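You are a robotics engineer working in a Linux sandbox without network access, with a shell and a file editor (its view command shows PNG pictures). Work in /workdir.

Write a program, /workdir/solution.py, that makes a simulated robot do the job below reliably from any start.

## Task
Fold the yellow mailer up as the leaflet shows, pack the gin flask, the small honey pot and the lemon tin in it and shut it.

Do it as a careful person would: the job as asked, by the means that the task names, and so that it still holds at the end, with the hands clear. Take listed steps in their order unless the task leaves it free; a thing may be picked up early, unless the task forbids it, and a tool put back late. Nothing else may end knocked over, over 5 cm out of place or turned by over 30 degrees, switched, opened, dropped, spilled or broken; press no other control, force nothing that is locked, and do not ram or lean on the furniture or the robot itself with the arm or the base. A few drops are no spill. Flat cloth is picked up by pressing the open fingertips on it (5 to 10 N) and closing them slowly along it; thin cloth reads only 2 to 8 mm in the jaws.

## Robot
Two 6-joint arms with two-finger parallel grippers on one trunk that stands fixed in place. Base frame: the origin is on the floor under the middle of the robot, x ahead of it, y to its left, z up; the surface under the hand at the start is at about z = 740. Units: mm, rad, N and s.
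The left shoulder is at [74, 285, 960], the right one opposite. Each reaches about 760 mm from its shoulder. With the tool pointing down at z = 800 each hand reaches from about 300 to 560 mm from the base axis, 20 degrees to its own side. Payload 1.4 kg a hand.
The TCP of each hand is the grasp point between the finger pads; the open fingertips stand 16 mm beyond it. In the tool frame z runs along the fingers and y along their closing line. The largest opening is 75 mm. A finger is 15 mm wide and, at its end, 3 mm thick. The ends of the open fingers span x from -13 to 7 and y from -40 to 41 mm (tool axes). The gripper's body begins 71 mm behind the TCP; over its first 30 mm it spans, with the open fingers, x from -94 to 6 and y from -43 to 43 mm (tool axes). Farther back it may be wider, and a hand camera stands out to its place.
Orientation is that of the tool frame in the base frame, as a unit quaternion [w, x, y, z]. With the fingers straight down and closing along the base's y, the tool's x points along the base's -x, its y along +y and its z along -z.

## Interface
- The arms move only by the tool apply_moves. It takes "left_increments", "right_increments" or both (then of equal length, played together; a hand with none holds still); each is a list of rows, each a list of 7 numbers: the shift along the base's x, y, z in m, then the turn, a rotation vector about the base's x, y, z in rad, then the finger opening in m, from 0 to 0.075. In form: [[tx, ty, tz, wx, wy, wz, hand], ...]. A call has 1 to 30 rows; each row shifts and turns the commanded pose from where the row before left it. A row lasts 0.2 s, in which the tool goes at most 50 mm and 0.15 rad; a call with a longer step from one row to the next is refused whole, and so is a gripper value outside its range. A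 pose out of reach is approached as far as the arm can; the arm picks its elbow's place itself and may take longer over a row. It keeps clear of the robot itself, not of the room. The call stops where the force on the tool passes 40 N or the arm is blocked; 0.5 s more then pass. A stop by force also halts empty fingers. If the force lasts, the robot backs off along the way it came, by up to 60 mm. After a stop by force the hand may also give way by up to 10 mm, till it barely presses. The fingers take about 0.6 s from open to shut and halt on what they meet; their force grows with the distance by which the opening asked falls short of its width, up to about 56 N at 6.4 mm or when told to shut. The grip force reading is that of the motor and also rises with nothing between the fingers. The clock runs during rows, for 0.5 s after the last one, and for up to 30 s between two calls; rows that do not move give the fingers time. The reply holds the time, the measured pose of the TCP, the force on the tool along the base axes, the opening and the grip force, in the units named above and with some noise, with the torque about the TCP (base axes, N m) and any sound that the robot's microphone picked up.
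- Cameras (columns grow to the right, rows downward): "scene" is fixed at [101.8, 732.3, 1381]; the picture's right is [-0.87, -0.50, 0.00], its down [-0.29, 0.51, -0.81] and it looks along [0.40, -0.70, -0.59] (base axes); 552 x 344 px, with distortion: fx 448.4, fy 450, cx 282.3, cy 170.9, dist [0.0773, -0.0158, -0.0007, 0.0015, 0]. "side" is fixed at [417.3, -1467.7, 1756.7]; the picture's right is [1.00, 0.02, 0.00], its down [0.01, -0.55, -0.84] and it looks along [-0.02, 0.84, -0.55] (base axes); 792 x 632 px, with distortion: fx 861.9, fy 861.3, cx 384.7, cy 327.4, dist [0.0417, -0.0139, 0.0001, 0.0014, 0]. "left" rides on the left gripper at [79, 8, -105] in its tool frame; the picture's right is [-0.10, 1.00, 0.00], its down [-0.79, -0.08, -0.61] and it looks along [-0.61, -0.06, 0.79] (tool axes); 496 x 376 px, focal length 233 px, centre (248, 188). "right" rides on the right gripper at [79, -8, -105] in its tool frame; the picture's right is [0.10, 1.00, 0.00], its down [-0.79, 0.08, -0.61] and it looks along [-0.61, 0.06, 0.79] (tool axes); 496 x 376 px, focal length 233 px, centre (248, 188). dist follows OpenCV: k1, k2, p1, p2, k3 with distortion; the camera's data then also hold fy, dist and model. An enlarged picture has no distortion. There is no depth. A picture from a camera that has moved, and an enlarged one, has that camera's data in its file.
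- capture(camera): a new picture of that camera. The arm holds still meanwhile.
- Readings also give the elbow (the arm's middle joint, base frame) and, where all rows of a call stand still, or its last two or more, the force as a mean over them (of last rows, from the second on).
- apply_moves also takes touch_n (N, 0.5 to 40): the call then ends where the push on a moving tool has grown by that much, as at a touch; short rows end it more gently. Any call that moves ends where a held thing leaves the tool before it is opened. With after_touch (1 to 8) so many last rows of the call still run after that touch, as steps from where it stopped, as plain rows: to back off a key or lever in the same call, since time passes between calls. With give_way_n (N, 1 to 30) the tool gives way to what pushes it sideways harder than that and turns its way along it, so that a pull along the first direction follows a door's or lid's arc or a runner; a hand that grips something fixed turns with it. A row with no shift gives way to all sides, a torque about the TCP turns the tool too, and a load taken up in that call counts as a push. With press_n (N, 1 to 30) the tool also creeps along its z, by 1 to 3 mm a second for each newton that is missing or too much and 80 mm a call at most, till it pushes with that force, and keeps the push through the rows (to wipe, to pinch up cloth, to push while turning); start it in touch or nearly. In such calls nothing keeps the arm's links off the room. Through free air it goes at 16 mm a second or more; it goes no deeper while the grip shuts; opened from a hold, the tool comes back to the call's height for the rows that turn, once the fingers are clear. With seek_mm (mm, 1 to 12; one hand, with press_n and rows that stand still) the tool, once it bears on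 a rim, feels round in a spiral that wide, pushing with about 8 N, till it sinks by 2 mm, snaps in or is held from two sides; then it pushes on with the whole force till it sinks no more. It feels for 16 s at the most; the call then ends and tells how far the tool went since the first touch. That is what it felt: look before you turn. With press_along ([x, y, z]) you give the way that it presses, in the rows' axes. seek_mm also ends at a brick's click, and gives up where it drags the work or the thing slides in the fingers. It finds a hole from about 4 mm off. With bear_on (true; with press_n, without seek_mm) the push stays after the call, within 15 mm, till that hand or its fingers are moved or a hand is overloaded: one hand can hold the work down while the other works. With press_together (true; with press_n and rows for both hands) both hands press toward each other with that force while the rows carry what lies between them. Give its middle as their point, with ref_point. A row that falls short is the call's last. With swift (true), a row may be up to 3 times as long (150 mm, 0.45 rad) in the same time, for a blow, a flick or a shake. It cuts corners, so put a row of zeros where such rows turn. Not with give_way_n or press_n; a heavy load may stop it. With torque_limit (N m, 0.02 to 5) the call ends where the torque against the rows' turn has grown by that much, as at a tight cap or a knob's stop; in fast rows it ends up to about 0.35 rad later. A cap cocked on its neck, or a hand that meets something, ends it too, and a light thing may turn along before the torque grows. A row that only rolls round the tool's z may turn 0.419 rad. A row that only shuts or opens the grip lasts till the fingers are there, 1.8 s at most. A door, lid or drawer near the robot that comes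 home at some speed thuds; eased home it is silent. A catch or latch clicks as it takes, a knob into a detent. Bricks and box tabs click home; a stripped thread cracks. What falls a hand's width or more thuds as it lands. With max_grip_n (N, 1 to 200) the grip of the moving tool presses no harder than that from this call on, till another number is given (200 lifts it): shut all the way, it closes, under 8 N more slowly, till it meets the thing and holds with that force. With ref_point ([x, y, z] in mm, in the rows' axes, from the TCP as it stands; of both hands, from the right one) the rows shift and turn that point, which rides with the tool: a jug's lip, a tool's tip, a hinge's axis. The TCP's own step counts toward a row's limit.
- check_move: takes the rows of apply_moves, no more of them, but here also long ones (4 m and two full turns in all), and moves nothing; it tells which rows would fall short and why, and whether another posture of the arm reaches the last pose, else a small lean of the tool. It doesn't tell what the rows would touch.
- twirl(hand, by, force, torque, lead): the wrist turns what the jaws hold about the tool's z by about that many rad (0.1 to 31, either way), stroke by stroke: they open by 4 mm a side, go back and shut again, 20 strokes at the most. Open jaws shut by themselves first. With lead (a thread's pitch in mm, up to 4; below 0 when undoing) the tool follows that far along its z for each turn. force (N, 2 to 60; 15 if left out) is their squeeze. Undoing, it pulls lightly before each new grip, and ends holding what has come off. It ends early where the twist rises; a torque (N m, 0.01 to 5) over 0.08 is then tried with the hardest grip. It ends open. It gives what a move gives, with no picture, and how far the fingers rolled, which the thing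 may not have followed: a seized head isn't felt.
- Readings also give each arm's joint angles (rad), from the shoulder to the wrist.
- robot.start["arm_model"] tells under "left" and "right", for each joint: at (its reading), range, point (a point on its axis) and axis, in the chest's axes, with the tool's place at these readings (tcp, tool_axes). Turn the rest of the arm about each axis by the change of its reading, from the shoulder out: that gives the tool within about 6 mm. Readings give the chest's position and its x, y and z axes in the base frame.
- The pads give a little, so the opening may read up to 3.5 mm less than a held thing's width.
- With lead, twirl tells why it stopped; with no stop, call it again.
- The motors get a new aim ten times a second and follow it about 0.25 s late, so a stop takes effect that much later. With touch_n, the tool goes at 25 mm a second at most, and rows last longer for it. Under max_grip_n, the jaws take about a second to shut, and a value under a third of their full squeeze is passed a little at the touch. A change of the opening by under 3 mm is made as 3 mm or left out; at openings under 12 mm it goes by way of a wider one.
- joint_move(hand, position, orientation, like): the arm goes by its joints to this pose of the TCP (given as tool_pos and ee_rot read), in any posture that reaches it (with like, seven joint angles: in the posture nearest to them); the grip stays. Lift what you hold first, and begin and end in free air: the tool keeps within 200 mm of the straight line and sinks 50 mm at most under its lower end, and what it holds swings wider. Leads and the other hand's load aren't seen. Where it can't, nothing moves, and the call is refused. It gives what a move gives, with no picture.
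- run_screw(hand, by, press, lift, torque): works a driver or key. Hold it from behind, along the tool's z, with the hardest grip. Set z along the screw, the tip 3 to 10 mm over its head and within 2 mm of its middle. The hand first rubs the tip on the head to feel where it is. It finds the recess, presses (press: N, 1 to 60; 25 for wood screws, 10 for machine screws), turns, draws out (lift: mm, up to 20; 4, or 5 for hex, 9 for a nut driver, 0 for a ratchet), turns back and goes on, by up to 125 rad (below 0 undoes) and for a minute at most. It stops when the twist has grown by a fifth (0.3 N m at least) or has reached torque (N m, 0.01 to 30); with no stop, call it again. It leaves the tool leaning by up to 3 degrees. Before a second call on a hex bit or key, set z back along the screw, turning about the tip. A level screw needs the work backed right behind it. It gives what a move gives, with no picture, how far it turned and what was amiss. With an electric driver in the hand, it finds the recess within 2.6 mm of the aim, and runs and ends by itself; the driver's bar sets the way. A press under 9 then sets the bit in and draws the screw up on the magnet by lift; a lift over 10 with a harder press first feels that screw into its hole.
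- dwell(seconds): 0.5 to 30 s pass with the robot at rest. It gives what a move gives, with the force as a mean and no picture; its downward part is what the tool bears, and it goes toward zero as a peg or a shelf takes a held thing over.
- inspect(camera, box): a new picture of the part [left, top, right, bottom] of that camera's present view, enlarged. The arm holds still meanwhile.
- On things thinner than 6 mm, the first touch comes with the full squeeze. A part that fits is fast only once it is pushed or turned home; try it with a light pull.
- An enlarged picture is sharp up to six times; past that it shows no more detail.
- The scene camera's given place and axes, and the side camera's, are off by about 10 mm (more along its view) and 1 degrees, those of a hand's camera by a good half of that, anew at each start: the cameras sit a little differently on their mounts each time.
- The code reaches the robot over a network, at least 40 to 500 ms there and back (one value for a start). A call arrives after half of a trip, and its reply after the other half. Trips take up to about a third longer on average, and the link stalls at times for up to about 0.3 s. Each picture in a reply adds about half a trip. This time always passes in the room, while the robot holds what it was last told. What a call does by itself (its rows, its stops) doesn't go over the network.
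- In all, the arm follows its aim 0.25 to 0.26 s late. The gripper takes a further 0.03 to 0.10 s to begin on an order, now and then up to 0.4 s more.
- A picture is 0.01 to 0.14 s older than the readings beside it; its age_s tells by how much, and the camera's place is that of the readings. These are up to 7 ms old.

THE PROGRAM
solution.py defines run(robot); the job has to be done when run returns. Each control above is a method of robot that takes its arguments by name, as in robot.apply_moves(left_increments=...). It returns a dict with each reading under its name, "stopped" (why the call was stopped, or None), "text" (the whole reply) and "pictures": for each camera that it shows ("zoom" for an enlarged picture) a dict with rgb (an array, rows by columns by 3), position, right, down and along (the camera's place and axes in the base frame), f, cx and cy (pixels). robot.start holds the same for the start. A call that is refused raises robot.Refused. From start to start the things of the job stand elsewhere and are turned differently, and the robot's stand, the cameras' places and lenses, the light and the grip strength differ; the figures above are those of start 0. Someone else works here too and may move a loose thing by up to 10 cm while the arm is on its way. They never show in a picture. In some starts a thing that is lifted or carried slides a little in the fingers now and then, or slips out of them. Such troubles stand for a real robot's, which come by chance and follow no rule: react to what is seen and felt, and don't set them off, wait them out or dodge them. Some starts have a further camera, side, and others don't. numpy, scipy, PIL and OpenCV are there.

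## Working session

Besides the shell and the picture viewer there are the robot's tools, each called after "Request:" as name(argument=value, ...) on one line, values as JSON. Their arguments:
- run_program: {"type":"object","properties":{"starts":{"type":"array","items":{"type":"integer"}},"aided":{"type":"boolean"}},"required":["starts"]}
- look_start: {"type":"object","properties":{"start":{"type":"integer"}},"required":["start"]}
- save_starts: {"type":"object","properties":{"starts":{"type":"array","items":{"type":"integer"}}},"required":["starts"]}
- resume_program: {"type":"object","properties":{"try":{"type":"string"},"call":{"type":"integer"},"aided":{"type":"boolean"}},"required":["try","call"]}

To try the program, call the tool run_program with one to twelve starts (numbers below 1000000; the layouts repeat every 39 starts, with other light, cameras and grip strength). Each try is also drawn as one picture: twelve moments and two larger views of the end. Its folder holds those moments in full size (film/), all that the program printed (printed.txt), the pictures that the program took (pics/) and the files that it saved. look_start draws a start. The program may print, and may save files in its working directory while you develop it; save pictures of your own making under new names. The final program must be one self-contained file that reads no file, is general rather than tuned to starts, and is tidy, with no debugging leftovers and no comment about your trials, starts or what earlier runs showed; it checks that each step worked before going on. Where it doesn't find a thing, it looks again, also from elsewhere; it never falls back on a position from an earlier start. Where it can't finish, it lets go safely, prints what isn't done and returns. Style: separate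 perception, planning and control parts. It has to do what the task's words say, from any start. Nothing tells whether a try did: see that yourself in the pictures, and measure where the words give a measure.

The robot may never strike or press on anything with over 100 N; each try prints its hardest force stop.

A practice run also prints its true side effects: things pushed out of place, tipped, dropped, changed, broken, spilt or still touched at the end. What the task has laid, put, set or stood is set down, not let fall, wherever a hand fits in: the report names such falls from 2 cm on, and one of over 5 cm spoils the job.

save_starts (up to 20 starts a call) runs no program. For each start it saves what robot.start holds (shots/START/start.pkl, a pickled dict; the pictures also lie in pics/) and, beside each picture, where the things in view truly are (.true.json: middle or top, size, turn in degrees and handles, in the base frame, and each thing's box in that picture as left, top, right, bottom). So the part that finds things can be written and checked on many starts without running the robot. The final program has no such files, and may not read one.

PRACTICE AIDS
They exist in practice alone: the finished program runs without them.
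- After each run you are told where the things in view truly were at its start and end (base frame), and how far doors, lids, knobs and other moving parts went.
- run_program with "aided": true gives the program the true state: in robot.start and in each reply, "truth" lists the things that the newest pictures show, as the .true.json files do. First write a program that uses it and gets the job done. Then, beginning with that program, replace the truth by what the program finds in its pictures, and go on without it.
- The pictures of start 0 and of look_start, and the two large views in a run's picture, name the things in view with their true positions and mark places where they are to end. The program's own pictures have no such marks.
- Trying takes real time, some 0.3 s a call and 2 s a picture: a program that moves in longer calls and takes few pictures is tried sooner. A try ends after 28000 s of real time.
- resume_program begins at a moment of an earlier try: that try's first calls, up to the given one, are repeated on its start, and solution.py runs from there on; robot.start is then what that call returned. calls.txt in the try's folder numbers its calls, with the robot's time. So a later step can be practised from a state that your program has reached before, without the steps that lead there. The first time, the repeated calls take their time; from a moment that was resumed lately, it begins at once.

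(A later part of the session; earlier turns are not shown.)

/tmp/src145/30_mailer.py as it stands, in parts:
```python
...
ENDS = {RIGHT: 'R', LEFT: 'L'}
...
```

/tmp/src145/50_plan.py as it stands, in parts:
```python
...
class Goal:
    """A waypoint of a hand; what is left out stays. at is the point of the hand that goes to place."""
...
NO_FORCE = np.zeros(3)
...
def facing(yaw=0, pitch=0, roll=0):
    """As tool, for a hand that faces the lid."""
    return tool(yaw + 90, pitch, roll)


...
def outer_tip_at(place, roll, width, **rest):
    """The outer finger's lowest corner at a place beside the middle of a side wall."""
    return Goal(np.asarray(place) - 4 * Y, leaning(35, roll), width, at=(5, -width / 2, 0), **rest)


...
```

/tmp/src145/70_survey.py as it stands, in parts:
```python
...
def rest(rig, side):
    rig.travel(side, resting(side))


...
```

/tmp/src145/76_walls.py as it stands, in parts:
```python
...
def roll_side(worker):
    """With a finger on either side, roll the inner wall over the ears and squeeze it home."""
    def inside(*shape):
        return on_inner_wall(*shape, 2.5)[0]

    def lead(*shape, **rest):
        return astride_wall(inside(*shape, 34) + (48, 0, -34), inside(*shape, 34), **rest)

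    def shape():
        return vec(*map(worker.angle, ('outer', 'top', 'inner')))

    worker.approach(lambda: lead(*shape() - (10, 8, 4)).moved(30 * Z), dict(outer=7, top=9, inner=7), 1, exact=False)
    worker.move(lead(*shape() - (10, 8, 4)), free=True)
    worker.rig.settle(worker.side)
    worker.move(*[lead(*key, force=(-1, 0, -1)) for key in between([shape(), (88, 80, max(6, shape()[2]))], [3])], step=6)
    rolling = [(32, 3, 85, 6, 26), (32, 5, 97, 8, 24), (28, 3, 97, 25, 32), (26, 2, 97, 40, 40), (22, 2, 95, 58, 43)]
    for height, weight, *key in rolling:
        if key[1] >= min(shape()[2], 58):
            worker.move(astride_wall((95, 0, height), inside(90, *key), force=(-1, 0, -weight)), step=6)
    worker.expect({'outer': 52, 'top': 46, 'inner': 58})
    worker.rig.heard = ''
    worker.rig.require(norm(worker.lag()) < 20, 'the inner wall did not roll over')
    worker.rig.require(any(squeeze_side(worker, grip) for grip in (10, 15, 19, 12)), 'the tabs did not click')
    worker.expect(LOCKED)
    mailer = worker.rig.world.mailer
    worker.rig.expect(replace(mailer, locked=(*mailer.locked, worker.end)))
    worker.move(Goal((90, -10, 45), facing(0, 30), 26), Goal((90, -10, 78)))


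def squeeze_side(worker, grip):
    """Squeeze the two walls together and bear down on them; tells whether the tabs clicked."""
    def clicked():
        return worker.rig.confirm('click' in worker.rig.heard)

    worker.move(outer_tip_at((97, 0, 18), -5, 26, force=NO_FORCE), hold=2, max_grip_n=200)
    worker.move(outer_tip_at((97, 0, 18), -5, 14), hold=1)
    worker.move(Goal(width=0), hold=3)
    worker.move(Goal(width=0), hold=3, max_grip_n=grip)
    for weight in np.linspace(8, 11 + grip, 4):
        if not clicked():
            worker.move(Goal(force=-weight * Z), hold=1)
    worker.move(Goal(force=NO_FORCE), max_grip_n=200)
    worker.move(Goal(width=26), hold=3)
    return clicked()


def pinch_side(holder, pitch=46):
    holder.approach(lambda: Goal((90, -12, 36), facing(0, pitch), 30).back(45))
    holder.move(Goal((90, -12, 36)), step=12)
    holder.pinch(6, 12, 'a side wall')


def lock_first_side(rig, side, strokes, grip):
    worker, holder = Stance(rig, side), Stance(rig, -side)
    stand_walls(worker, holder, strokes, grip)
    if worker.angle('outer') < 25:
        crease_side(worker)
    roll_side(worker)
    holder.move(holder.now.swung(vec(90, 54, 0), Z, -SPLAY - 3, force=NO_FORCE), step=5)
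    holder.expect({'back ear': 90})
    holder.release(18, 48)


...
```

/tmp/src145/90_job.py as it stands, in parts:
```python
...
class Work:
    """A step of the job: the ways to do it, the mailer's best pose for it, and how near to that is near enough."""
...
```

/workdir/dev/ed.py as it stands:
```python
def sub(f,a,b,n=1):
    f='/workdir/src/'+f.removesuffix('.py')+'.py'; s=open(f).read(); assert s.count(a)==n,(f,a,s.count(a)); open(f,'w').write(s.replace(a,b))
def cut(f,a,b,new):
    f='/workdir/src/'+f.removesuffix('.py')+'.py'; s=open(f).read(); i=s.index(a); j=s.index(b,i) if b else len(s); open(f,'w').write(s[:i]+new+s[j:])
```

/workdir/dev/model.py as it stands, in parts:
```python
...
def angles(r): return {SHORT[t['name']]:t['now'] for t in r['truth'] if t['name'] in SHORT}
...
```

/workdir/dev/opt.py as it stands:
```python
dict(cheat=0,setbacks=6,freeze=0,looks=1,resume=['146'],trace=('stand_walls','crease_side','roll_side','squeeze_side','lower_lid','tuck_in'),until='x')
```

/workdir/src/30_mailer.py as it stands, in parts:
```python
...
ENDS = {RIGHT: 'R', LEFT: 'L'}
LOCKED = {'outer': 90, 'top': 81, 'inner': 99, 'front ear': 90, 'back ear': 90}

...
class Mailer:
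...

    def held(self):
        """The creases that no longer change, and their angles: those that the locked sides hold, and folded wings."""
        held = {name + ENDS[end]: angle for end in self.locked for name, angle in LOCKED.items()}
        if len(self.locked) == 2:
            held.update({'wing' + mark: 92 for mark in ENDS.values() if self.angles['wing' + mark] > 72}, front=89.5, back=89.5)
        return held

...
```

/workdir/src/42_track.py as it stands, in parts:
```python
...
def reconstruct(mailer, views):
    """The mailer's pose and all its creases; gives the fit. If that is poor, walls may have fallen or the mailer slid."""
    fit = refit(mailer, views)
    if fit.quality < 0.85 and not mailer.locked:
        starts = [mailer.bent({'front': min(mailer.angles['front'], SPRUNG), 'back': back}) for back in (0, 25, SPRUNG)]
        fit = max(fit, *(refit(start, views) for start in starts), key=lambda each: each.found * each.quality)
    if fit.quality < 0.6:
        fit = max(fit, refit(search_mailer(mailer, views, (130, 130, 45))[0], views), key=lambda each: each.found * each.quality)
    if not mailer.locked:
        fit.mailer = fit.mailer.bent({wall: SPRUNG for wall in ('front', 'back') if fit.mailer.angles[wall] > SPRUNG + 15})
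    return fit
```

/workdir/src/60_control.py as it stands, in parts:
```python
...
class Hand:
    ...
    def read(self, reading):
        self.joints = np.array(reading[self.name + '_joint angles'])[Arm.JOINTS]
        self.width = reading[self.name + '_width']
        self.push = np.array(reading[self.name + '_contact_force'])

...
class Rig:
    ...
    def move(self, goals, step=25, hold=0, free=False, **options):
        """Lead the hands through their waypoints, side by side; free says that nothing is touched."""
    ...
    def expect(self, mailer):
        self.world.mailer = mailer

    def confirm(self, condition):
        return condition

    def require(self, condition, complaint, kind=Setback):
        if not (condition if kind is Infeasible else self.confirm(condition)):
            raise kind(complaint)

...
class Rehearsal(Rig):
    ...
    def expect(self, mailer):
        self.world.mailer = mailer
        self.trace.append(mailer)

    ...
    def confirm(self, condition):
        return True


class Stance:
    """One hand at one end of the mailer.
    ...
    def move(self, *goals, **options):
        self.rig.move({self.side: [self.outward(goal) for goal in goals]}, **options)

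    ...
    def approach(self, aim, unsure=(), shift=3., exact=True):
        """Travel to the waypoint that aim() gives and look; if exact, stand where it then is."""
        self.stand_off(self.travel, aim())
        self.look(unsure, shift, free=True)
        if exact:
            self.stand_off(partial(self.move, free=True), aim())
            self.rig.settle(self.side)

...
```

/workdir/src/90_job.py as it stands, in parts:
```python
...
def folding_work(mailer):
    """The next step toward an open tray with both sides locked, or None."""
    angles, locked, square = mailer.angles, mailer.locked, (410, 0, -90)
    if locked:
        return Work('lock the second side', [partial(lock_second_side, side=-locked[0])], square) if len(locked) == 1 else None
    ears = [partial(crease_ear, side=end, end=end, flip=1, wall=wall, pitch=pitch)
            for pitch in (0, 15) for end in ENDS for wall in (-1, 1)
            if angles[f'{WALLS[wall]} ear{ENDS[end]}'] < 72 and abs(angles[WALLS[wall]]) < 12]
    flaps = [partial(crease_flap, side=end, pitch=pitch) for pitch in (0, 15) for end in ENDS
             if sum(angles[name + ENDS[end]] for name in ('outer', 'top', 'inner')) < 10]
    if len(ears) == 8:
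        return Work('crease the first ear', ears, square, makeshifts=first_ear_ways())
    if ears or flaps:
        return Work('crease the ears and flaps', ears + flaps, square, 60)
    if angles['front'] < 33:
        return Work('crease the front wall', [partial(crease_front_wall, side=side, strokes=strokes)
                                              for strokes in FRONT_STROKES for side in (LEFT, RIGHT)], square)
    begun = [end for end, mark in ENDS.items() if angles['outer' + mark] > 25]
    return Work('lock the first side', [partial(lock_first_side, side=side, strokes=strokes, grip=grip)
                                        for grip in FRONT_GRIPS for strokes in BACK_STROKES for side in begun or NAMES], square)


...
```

```bash
cd /workdir && cat > /tmp/e3.py <<'E'
exec(open('/workdir/dev/ed.py').read())
sub('30_mailer','''LOCKED = {''','''HOOKED = {'outer': 90, 'top': 72, 'inner': 108, 'front ear': 90, 'back ear': 90}  # rolled over the ears, but not clicked home
LOCKED = {''')
sub('30_mailer','''    def held(self):
''','''    def hooked(self):
        """The ends at which the side wall stands without having clicked home."""
        return [end for end, mark in ENDS.items() if end not in self.locked and self.angles['outer' + mark] > 80]

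    def held(self):
''')
sub('42_track','''    if not mailer.locked:
        fit.mailer''','''    if not mailer.locked and not fit.mailer.hooked():
        fit.mailer''')
sub('76_walls','''    worker.rig.require(any(squeeze_side(worker, grip) for grip in (10, 15, 19, 12)), 'the tabs did not click')
    worker.expect(LOCKED)
    mailer = worker.rig.world.mailer
    worker.rig.expect(replace(mailer, locked=(*mailer.locked, worker.end)))
    worker.move(Goal((90, -10, 45), facing(0, 30), 26), Goal((90, -10, 78)))
''','''    clicked = any(squeeze_side(worker, grip) for grip in (10, 15))
    note_side(worker, clicked)
    worker.move(Goal((90, -10, 45), facing(0, 30), 26), Goal((90, -10, 78)))


def note_side(stance, clicked):
    mailer = stance.rig.world.mailer
    stance.rig.expect(replace(mailer, locked=(*mailer.locked, *[stance.end] * clicked)))
    stance.expect(LOCKED if clicked else HOOKED)


def bear_down(worker, weights):
    """Push down ever harder until the tabs click; tells whether they did."""
    for weight in weights:
        if not worker.rig.confirm('click' in worker.rig.heard):
            worker.move(Goal(force=-weight * Z), hold=1)
    worker.move(Goal(force=NO_FORCE), max_grip_n=200)
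    return worker.rig.confirm('click' in worker.rig.heard)
''')
cut('76_walls','''    def clicked():''','''def pinch_side''','''    worker.move(outer_tip_at((97, 0, 18), -5, 26, force=NO_FORCE), hold=2, max_grip_n=200)
    worker.move(outer_tip_at((97, 0, 18), -5, 14), hold=1)
    worker.move(Goal(width=0), hold=3)
    worker.move(Goal(width=0), hold=3, max_grip_n=grip)
    clicked = bear_down(worker, np.linspace(8, 11 + grip, 4))
    worker.move(Goal(width=26), hold=3)
    return clicked


def press_side(rig, side, yaw):
    """Lay the fingers across a side wall that squeezing did not get home, and press on its top."""
    worker = Stance(rig, side)

    def aim(height):
        return Goal((87, 0, height), facing(yaw, 48), 24, at=(6, 0, -14))

    worker.expect(HOOKED)
    rest(rig, -side)
    worker.approach(lambda: aim(90))
    worker.move(aim(61), step=8)
    rig.heard = ''
    clicked = bear_down(worker, (6, 12, 18, 24, 30, 35))
    note_side(worker, clicked)
    worker.move(aim(90))
    rig.require(clicked, 'the tabs did not click')


''')
sub('90_job','''    if locked:
        return Work('lock the second''','''    if mailer.hooked():
        return Work('press a side home', [partial(press_side, side=mailer.hooked()[0], yaw=yaw) for yaw in (90, 65, 45)], square, 300)
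    if locked:
        return Work('lock the second''')
E
python3 /tmp/e3.py && ./build.sh && echo "dict(cheat=0,setbacks=2,freeze=1,looks=1,resume=['146'],trace=('bear_down','press_side'),fine=0.3,until='lock the second side')" > dev/opt.py; grep -n "def lock_first_side" -A12 src/76_walls.py; OMP_NUM_THREADS=1 python3 dev/st.py v 146_start168:327 146_start190:408 146_start167:342 | grep -v "^   [^pl]" | cut -c1-150
```

```text
170:def lock_first_side(rig, side, strokes, grip):
171-    worker, holder = Stance(rig, side), Stance(rig, -side)
172-    stand_walls(worker, holder, strokes, grip)
173-    if worker.angle('outer') < 25:
174-        crease_side(worker)
175-    roll_side(worker)
176-    holder.move(holder.now.swung(vec(90, 54, 0), Z, -SPLAY - 3, force=NO_FORCE), step=5)
177-    holder.expect({'back ear': 90})
178-    holder.release(18, 48)
179-
180-
181-def lock_second_side(rig, side):
182-    worker, holder = Stance(rig, side), Stance(rig, -side)
146_start168 cpu 2 n 11 sl 0 pk 0 [393.  -1. -88.] 
   press_side s=1 y=90
   lock_second_side s=-1
   pack_flask s=-1 g=(0, 10)
   pack_round s=1 n=pot g=(np.float64(15.0), 21)
   pack_round s=1 n=tin g=(np.float64(15.0), 26)
146_start190 cpu 3 n 15 sl 4 pk 0 [402.   0. -90.] 
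   press_side s=1 y=90
   lock_second_side s=-1
   pack_flask s=-1 g=(0, 10)
   pack_round s=1 n=pot g=(np.float64(15.0), 21)
   pack_round s=1 n=tin g=(np.float64(15.0), 26)
146_start167 cpu 3 n 15 sl 4 pk 0 [402.   0. -90.] 
   press_side s=1 y=90
   lock_second_side s=-1
   pack_flask s=-1 g=(0, 10)
   pack_round s=1 n=pot g=(np.float64(15.0), 21)
   pack_round s=1 n=tin g=(np.float64(15.0), 26)
```

Request:
resume_program(try="146_start168", call=327, aided=true)

```text
start 168: the program ran to its end; ended at 768 s after 38 calls; force stops 0; side effects: none; picture: runs/147_start168/film.png
truly, at the start (base frame, mm): yellow mailer middle [394.0, 69.0, 741.0], turned -101.0 degrees; gin flask middle [431.0, 491.0, 751.0], turned -18.0 degrees; yellow mailer inside top [398.0, 69.0, 743.0], turned -101.0 degrees; small honey pot middle [466.0, -341.0, 756.0], turned 50.0 degrees; lemon tin middle [426.0, -219.0, 749.0], turned -16.0 degrees; yellow mailer left front ear middle [335.0, 196.0, 741.0], turned to -0.0 degrees (shut 90.0, open 0.0); yellow mailer right inner wall middle [360.0, -114.0, 741.0], turned to 0.0 degrees (shut 90.0, open 0.0); yellow mailer right wall top middle [366.0, -83.0, 741.0], turned to 0.0 degrees (shut 90.0, open 0.0); yellow mailer left outer wall middle [417.0, 190.0, 741.0], turned to -0.0 degrees (shut 90.0, open 0.0); yellow mailer left wall top middle [423.0, 222.0, 741.0], turned to 0.0 degrees (shut 90.0, open 0.0); yellow mailer right outer wall middle [372.0, -51.0, 741.0], turned to -0.0 degrees (shut 90.0, open 0.0); yellow mailer right front ear middle [293.0, -27.0, 741.0], turned to -0.0 degrees (shut 90.0, open 0.0); yellow mailer front wall middle [313.0, 85.0, 741.0], turned to -0.0 degrees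 (shut 90.0, open 0.0); yellow mailer left inner wall middle [429.0, 253.0, 741.0], turned to 0.0 degrees (shut 90.0, open 0.0); yellow mailer left back ear middle [495.0, 166.0, 741.0], turned to 0.0 degrees (shut 90.0, open 0.0); yellow mailer right back ear middle [453.0, -57.0, 741.0], turned to 0.0 degrees (shut 90.0, open 0.0)
truly, at the end (base frame, mm): yellow mailer middle [397.0, -9.0, 741.0], turned -89.0 degrees; gin flask middle [431.0, 491.0, 751.0], turned -18.0 degrees; yellow mailer inside top [401.0, -9.0, 743.0], turned -89.0 degrees; small honey pot middle [466.0, -341.0, 756.0], turned 50.0 degrees; lemon tin middle [368.0, -383.0, 749.0], turned -16.0 degrees; yellow mailer right wall top middle [399.0, -100.0, 801.0], turned to 69.8 degrees (shut 90.0, open 0.0); yellow mailer right inner wall middle [399.0, -95.0, 773.0], turned to 108.1 degrees (shut 90.0, open 0.0); yellow mailer right outer wall middle [399.0, -103.0, 771.0], turned to 89.7 degrees (shut 90.0, open 0.0); yellow mailer right lid wing middle [469.0, -111.0, 851.0], turned to 0.1 degrees (shut 90.0, open 0.0); yellow mailer right front ear middle [365.0, -100.0, 772.0], turned to 89.6 degrees (shut 90.0, open 0.0); yellow mailer right back ear middle [433.0, -99.0, 772.0], turned to 89.6 degrees (shut 90.0, open 0.0); yellow mailer lid middle [467.0, -8.0, 851.0], turned to -0.5 degrees (shut 90.0, open 0.0); yellow mailer back wall middle [455.0, -8.0, 770.0], turned to 81.9 degrees (shut 90.0, open 0.0); yellow mailer front wall middle [339.0, -11.0, 770.0], turned to 81.9 degrees (shut 90.0, open 0.0); yellow mailer tuck flap middle [479.0, -8.0, 928.0], turned to -0.0 degrees (shut 90.0, open 0.0); yellow mailer left front ear middle [361.0, 80.0, 772.0], turned to 90.0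 degrees (shut 90.0, open 0.0)
truly, parts that move: yellow mailer left front ear turns from 90 (shut) to 0 (open) degrees: -0 at the start, -0 to 172 on the way, 90 at the end; yellow mailer right inner wall turns from 90 (shut) to 0 (open) degrees: 0 at the start, 0 to 114 on the way, 108.1 at the end; yellow mailer right wall top turns from 90 (shut) to 0 (open) degrees: 0 at the start, 0 to 99.6 on the way, 69.8 at the end; yellow mailer left outer wall turns from 90 (shut) to 0 (open) degrees: -0 at the start, -0 to 4.2 on the way, 0.4 at the end; yellow mailer left wall top turns from 90 (shut) to 0 (open) degrees: 0 at the start, 0 to 42.9 on the way, 16.8 at the end; yellow mailer right outer wall turns from 90 (shut) to 0 (open) degrees: -0 at the start, -0 to 90.5 on the way, 89.7 at the end; yellow mailer right front ear turns from 90 (shut) to 0 (open) degrees: -0 at the start, -0 to 172 on the way, 89.6 at the end; yellow mailer front wall turns from 90 (shut) to 0 (open) degrees: -0 at the start, -0 to 92.5 on the way, 81.9 at the end
```

```bash
cd /workdir && cat runs/147*/log.txt | cut -c1-200 | head -40
```

```text
RESUME /workdir/runs/146_start168/s327.pkl 0.0000
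327 DO press_side s=1 y=90 0.0s
  330 v0 look press_side r q0.35/218 d[ 1.1  7.6 -0.8] tip[0. 0. 0.] err[ 1.4  5.9 -0.8] front=46/82 back=48/82
  . 333 press_si r 73,1,58 lag -0,-1,-2 w23.9 box -1,-6,1 front=82.1 back=82.1 lid=-0.5 feR=89.5 beR=89.5 oR=89.8 tR=70.8 iR=108.1 feL=90.0 beL=83.1 oL=0.4 tL=16.8 iL=2.8
  . 334 bear_dow r 74,-0,56 lag -1,0,-0 w23.8  tR=69.6 iR=108.9
  . 335 bear_dow r 75,-0,55 lag -2,0,1 w23.8 
  . 336 bear_dow r 76,-1,54 lag -3,1,2 w23.8  tR=69.9 iR=108.6
  . 337 bear_dow r 78,-5,50 lag -5,5,6 w23.8 
  . 338 bear_dow r 78,-6,48 lag -6,6,8 w23.8 
  . 339 bear_dow r 79,-6,48 lag -6,6,9 w23.8  tR=70.4 iR=108.0
  . 340 bear_dow r 72,0,57 lag 1,-0,-1 w23.9  tR=69.8 iR=108.5
  . 341 press_si r 72,1,88 lag 0,-1,-3 w23.9 
PRINT Setback while trying to press a side home: the tabs did not click.
   at ['press_side:2283', 'require:1676'] front=82 back=82 feR=90 beR=90 oR=90 tR=70 iR=108 feL=90 beL=83 tL=17 iL=3
 351 v2 STOCK q0.94 [393.  -2. -87.] err[ 0.5 -1.5  0. ] tuck=5/-0 tR=57/70 tL=22/17 | front=82 back=82 feR=90 beR=90 oR=90 tR=70 iR=108 feL=90 beL=83 tL=17 iL=3 
351 DO press_side s=1 y=90 0.0s
  354 v3 look press_side r q0.92/172 d[0.6 1.  0.4] tip[-0.2 -0.   0.2] err[ 1.1 -0.6  0.4] tuck=5/-0
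  . 357 press_si r 73,-0,57 lag -0,0,-1 w24.1 box -1,1,-0
  . 358 bear_dow r 73,-0,56 lag -1,0,-0 w24.1 
  . 359 bear_dow r 73,-1,55 lag -1,1,1 w24.1 
  . 360 bear_dow r 75,-2,54 lag -3,2,2 w24.1  tR=70.2 iR=108.0
  . 361 bear_dow r 76,-5,51 lag -4,5,5 w24.1 
  . 362 bear_dow r 77,-7,47 lag -4,7,9 w24.1  iR=107.6
  . 363 bear_dow r 78,-7,47 lag -5,7,9 w24.1  tR=70.6
  . 364 bear_dow r 72,-1,57 lag 1,1,-1 w24.1  tR=69.8 iR=108.1
  . 365 press_si r 72,0,88 lag 0,-0,-3 w24.1 
PRINT Setback while trying to press a side home: the tabs did not click.
   at ['press_side:2283', 'require:1676'] front=82 back=82 feR=90 beR=90 oR=90 tR=70 iR=108 feL=90 beL=83 tL=17 iL=3
END calls 365 cpu 1 clock 768.3
```

```bash
cd /workdir && wc -l src/*.py && cat dev/opt.py && cat src/76_walls.py
```

```text
   116 src/10_geometry.py
   112 src/20_arm.py
   176 src/30_mailer.py
   381 src/40_vision.py
    68 src/42_track.py
   158 src/45_find.py
   399 src/50_plan.py
   458 src/60_control.py
   105 src/70_survey.py
    53 src/72_things.py
    96 src/74_flat.py
   210 src/76_walls.py
    62 src/78_pack.py
   169 src/80_lid.py
   236 src/90_job.py
  2799 total
dict(cheat=0,setbacks=2,freeze=1,looks=1,resume=['146'],trace=('bear_down','press_side'),fine=0.3,until='lock the second side')

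# ======================================================================================
# Skills: standing the walls and locking the sides
# ======================================================================================

FRONT_STROKES = ([(-20, 46), (-14, 94)], [(-8, 46), (-4, 94)], [(-14, 28), (-6, 61), (-4, 94)], [(-24, 28), (-16, 61), (-12, 94)])
BACK_STROKES = ([(45, 43), (52, 90)], [(44, 26), (48, 60), (52, 90)])
FRONT_GRIPS = (55, 25), (55, 42), (28, 42)
SPLAY = 9


def swing_wall(stance, wall, to, weight, splay=0.):
    """Turn a wall about its crease by the ear that the hand holds; splay turns the ear outward meanwhile."""
    start, rise = stance.now, stance.angle(WALLS[wall])
    hinge = vec(90, 54 * wall, 0), vec(0, cos(rise), wall * sin(rise))
    shares = np.linspace(0, 1, int(abs(to - rise) / 6) + 2)[1:]
    stance.move(*[start.swung(*hinge, splay * min(2 * share, 1)).swung(hinge[0], wall * X, share * (to - rise), force=-weight * Z)
                  for share in shares], step=10)
    stance.expect({WALLS[wall]: to, WALLS[wall] + ' ear': 90 - splay})


def relay(stance, wall, strokes, **last_grip):
    """Raise a wall by its ears in strokes (the hand's pitch and the wall's angle at the end), the hands taking turns.

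    The given stance makes the last grip; its stroke is left to the caller.
    """
    strokes = [(pitch, to) for pitch, to in strokes[:-1] if to > stance.angle(WALLS[wall]) + 8] + strokes[-1:]
    turns, before = (stance, Stance(stance.rig, -stance.side)), None
    for left, (pitch, to) in zip(range(len(strokes) - 1, -1, -1), strokes):
        pinch_ear(turns[left % 2], wall, pitch - wall * (to - stance.angle(WALLS[wall])), **({} if left else last_grip))
        if before:
            before.release(28, 48)
        if left:
            before = turns[left % 2]
            swing_wall(before, wall, to, 4)
            before.look({WALLS[wall]: 5}, shift=(3, 8))


def crease_front_wall(rig, side, strokes):
    """Fold the front wall right up and let it spring back half way."""
    stance = Stance(rig, side)
    relay(stance, -1, strokes)
    swing_wall(stance, -1, 94, 5)
    swing_wall(stance, -1, 58, 0)
    stance.release(28, 55)
    stance.expect({'front': SPRUNG})


def stand_walls(worker, holder, strokes, grip):
    """Stand both walls up. The holder ends holding a back ear, and the front wall's ear wedged beside it.

    Pressed down too hard, the back wall leans in, and the side wall's top would land on it.
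    """
    relay(holder, 1, strokes, along=17.5, up=24.5)
    start, rise = holder.now, holder.angle('back')
    for weight in (11, 7, 9):
        worker.approach(lambda: on_front_wall(worker.angle('front'), *grip, 30).back(32), {'front': 5})
        worker.move(on_front_wall(worker.angle('front'), *grip), step=12)
        worker.pinch(0.8, 5.5, 'the front wall')
        worker.move(*[on_front_wall(angle, *grip) for angle in np.linspace(worker.angle('front'), 89, 7)[1:]], step=8)
        worker.expect({'front': 90})
        swing_wall(holder, 1, 89, 4, SPLAY)
        holder.move(Goal(force=-weight * Z))
        holder.expect({'back': 88})
        worker.release(40, 40)
        worker.look({'front': 12})
        if worker.rig.confirm(worker.angle('front') > 80 and worker.angle('back') < 90.9):
            return
        worker.move(worker.now.back(30))
        holder.move(replace(start, width=0, force=NO_FORCE), step=6)
        holder.expect({'back': rise, 'back ear': 90, 'front': 48})
    raise Setback('the walls did not stand upright')


def crease_side(worker):
    """Stand the outer wall up and bend its top over, from under the inner wall; let it spring back."""
    def step(outer, top, inner, radius, roll):
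        place, direction = on_inner_wall(outer, top, inner, radius)
        return outer_tip_at(place, roll, 44), direction

    worker.approach(lambda: outer_tip_at((232, 0, 34), 42, 44), shift=1.5, exact=False)
    worker.move(outer_tip_at((226, 0, 5), 42, 44), free=True)
    worker.rig.settle(worker.side)
    worker.move(outer_tip_at((208, 0, 5), 42, 44), step(0, 14, 0, 42, 42)[0], step=6)
    rising = [(0, 14, 0, 42, 42), (10, 36, 3, 39, 42), (45, 42, 6, 36, 35), (90, 48, 8, 36, 25), (92, 92, 10, 36, 15)]
    worker.follow([step(*key) for key in between(rising, (1, 2, 2, 2))], 0.3)
    falling = between([(92, 90, 10, 36, 15), (42, 35, 0, 36, 35)], [6])
    worker.move(*[step(*key)[0] for key in falling], Goal(force=NO_FORCE), step=15)
    worker.move(worker.now.back(45))
    worker.expect({'outer': 46, 'top': 45, 'inner': 3})


def roll_side(worker):
    """With a finger on either side, roll the inner wall over the ears and squeeze it home."""
    def inside(*shape):
        return on_inner_wall(*shape, 2.5)[0]

    def lead(*shape, **rest):
        return astride_wall(inside(*shape, 34) + (48, 0, -34), inside(*shape, 34), **rest)

    def shape():
        return vec(*map(worker.angle, ('outer', 'top', 'inner')))

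    worker.approach(lambda: lead(*shape() - (10, 8, 4)).moved(30 * Z), dict(outer=7, top=9, inner=7), 1, exact=False)
    worker.move(lead(*shape() - (10, 8, 4)), free=True)
    worker.rig.settle(worker.side)
    worker.move(*[lead(*key, force=(-1, 0, -1)) for key in between([shape(), (88, 80, max(6, shape()[2]))], [3])], step=6)
    rolling = [(32, 3, 85, 6, 26), (32, 5, 97, 8, 24), (28, 3, 97, 25, 32), (26, 2, 97, 40, 40), (22, 2, 95, 58, 43)]
    for height, weight, *key in rolling:
        if key[1] >= min(shape()[2], 58):
            worker.move(astride_wall((95, 0, height), inside(90, *key), force=(-1, 0, -weight)), step=6)
    worker.expect({'outer': 52, 'top': 46, 'inner': 58})
    worker.rig.heard = ''
    worker.rig.require(norm(worker.lag()) < 20, 'the inner wall did not roll over')
    clicked = any(squeeze_side(worker, grip) for grip in (10, 15))
    note_side(worker, clicked)
    worker.move(Goal((90, -10, 45), facing(0, 30), 26), Goal((90, -10, 78)))


def note_side(stance, clicked):
    mailer = stance.rig.world.mailer
    stance.rig.expect(replace(mailer, locked=(*mailer.locked, *[stance.end] * clicked)))
    stance.expect(LOCKED if clicked else HOOKED)


def bear_down(worker, weights):
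    """Push down ever harder until the tabs click; tells whether they did."""
    for weight in weights:
        if not worker.rig.confirm('click' in worker.rig.heard):
            worker.move(Goal(force=-weight * Z), hold=1)
    worker.move(Goal(force=NO_FORCE), max_grip_n=200)
    return worker.rig.confirm('click' in worker.rig.heard)


def squeeze_side(worker, grip):
    """Squeeze the two walls together and bear down on them; tells whether the tabs clicked."""
    worker.move(outer_tip_at((97, 0, 18), -5, 26, force=NO_FORCE), hold=2, max_grip_n=200)
    worker.move(outer_tip_at((97, 0, 18), -5, 14), hold=1)
    worker.move(Goal(width=0), hold=3)
    worker.move(Goal(width=0), hold=3, max_grip_n=grip)
    clicked = bear_down(worker, np.linspace(8, 11 + grip, 4))
    worker.move(Goal(width=26), hold=3)
    return clicked


def press_side(rig, side, yaw):
    """Lay the fingers across a side wall that squeezing did not get home, and press on its top."""
    worker = Stance(rig, side)

    def aim(height):
        return Goal((87, 0, height), facing(yaw, 48), 24, at=(6, 0, -14))

    worker.expect(HOOKED)
    rest(rig, -side)
    worker.approach(lambda: aim(90))
    worker.move(aim(61), step=8)
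    rig.heard = ''
    clicked = bear_down(worker, (6, 12, 18, 24, 30, 35))
    note_side(worker, clicked)
    worker.move(aim(90))
    rig.require(clicked, 'the tabs did not click')


def pinch_side(holder, pitch=46):
    holder.approach(lambda: Goal((90, -12, 36), facing(0, pitch), 30).back(45))
    holder.move(Goal((90, -12, 36)), step=12)
    holder.pinch(6, 12, 'a side wall')


def lock_first_side(rig, side, strokes, grip):
    worker, holder = Stance(rig, side), Stance(rig, -side)
    stand_walls(worker, holder, strokes, grip)
    if worker.angle('outer') < 25:
        crease_side(worker)
    roll_side(worker)
    holder.move(holder.now.swung(vec(90, 54, 0), Z, -SPLAY - 3, force=NO_FORCE), step=5)
    holder.expect({'back ear': 90})
    holder.release(18, 48)


def lock_second_side(rig, side):
    worker, holder = Stance(rig, side), Stance(rig, -side)
    pinch_side(holder)
    holder.move(Goal(force=-5 * Z))
    if worker.angle('outer') < 25:
        worker.approach(lambda: Goal((115, -20, 60), leaning(25, 35), 0), shift=1.5, exact=False)
        pokes = [(x, y, 28) for y in (-20, 18) for x in (110, 80, 110)]
        worker.move(*map(Goal, pokes), Goal((125, 0, 60)), step=12)
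        crease_side(worker)
    roll_side(worker)
    holder.release(30, 50)


def slide_by_front(rig, side, end, pitch, poses):
    stance, grip = Stance(rig, side, end), Goal((52, -54, 46), facing(90, pitch), 26)
    rest(rig, -side)
    stance.approach(lambda: grip.back(45))
    stance.move(grip, step=12)
    stance.pinch(0.8, 5.5, 'the front wall')
    drag(stance, poses)
    stance.release(20, 45)


def slide_by_side(rig, side, end, pitch, poses):
    stance = Stance(rig, side, end)
    rest(rig, -side)
    pinch_side(stance, pitch)
    drag(stance, poses)
    stance.release(30, 45)
```

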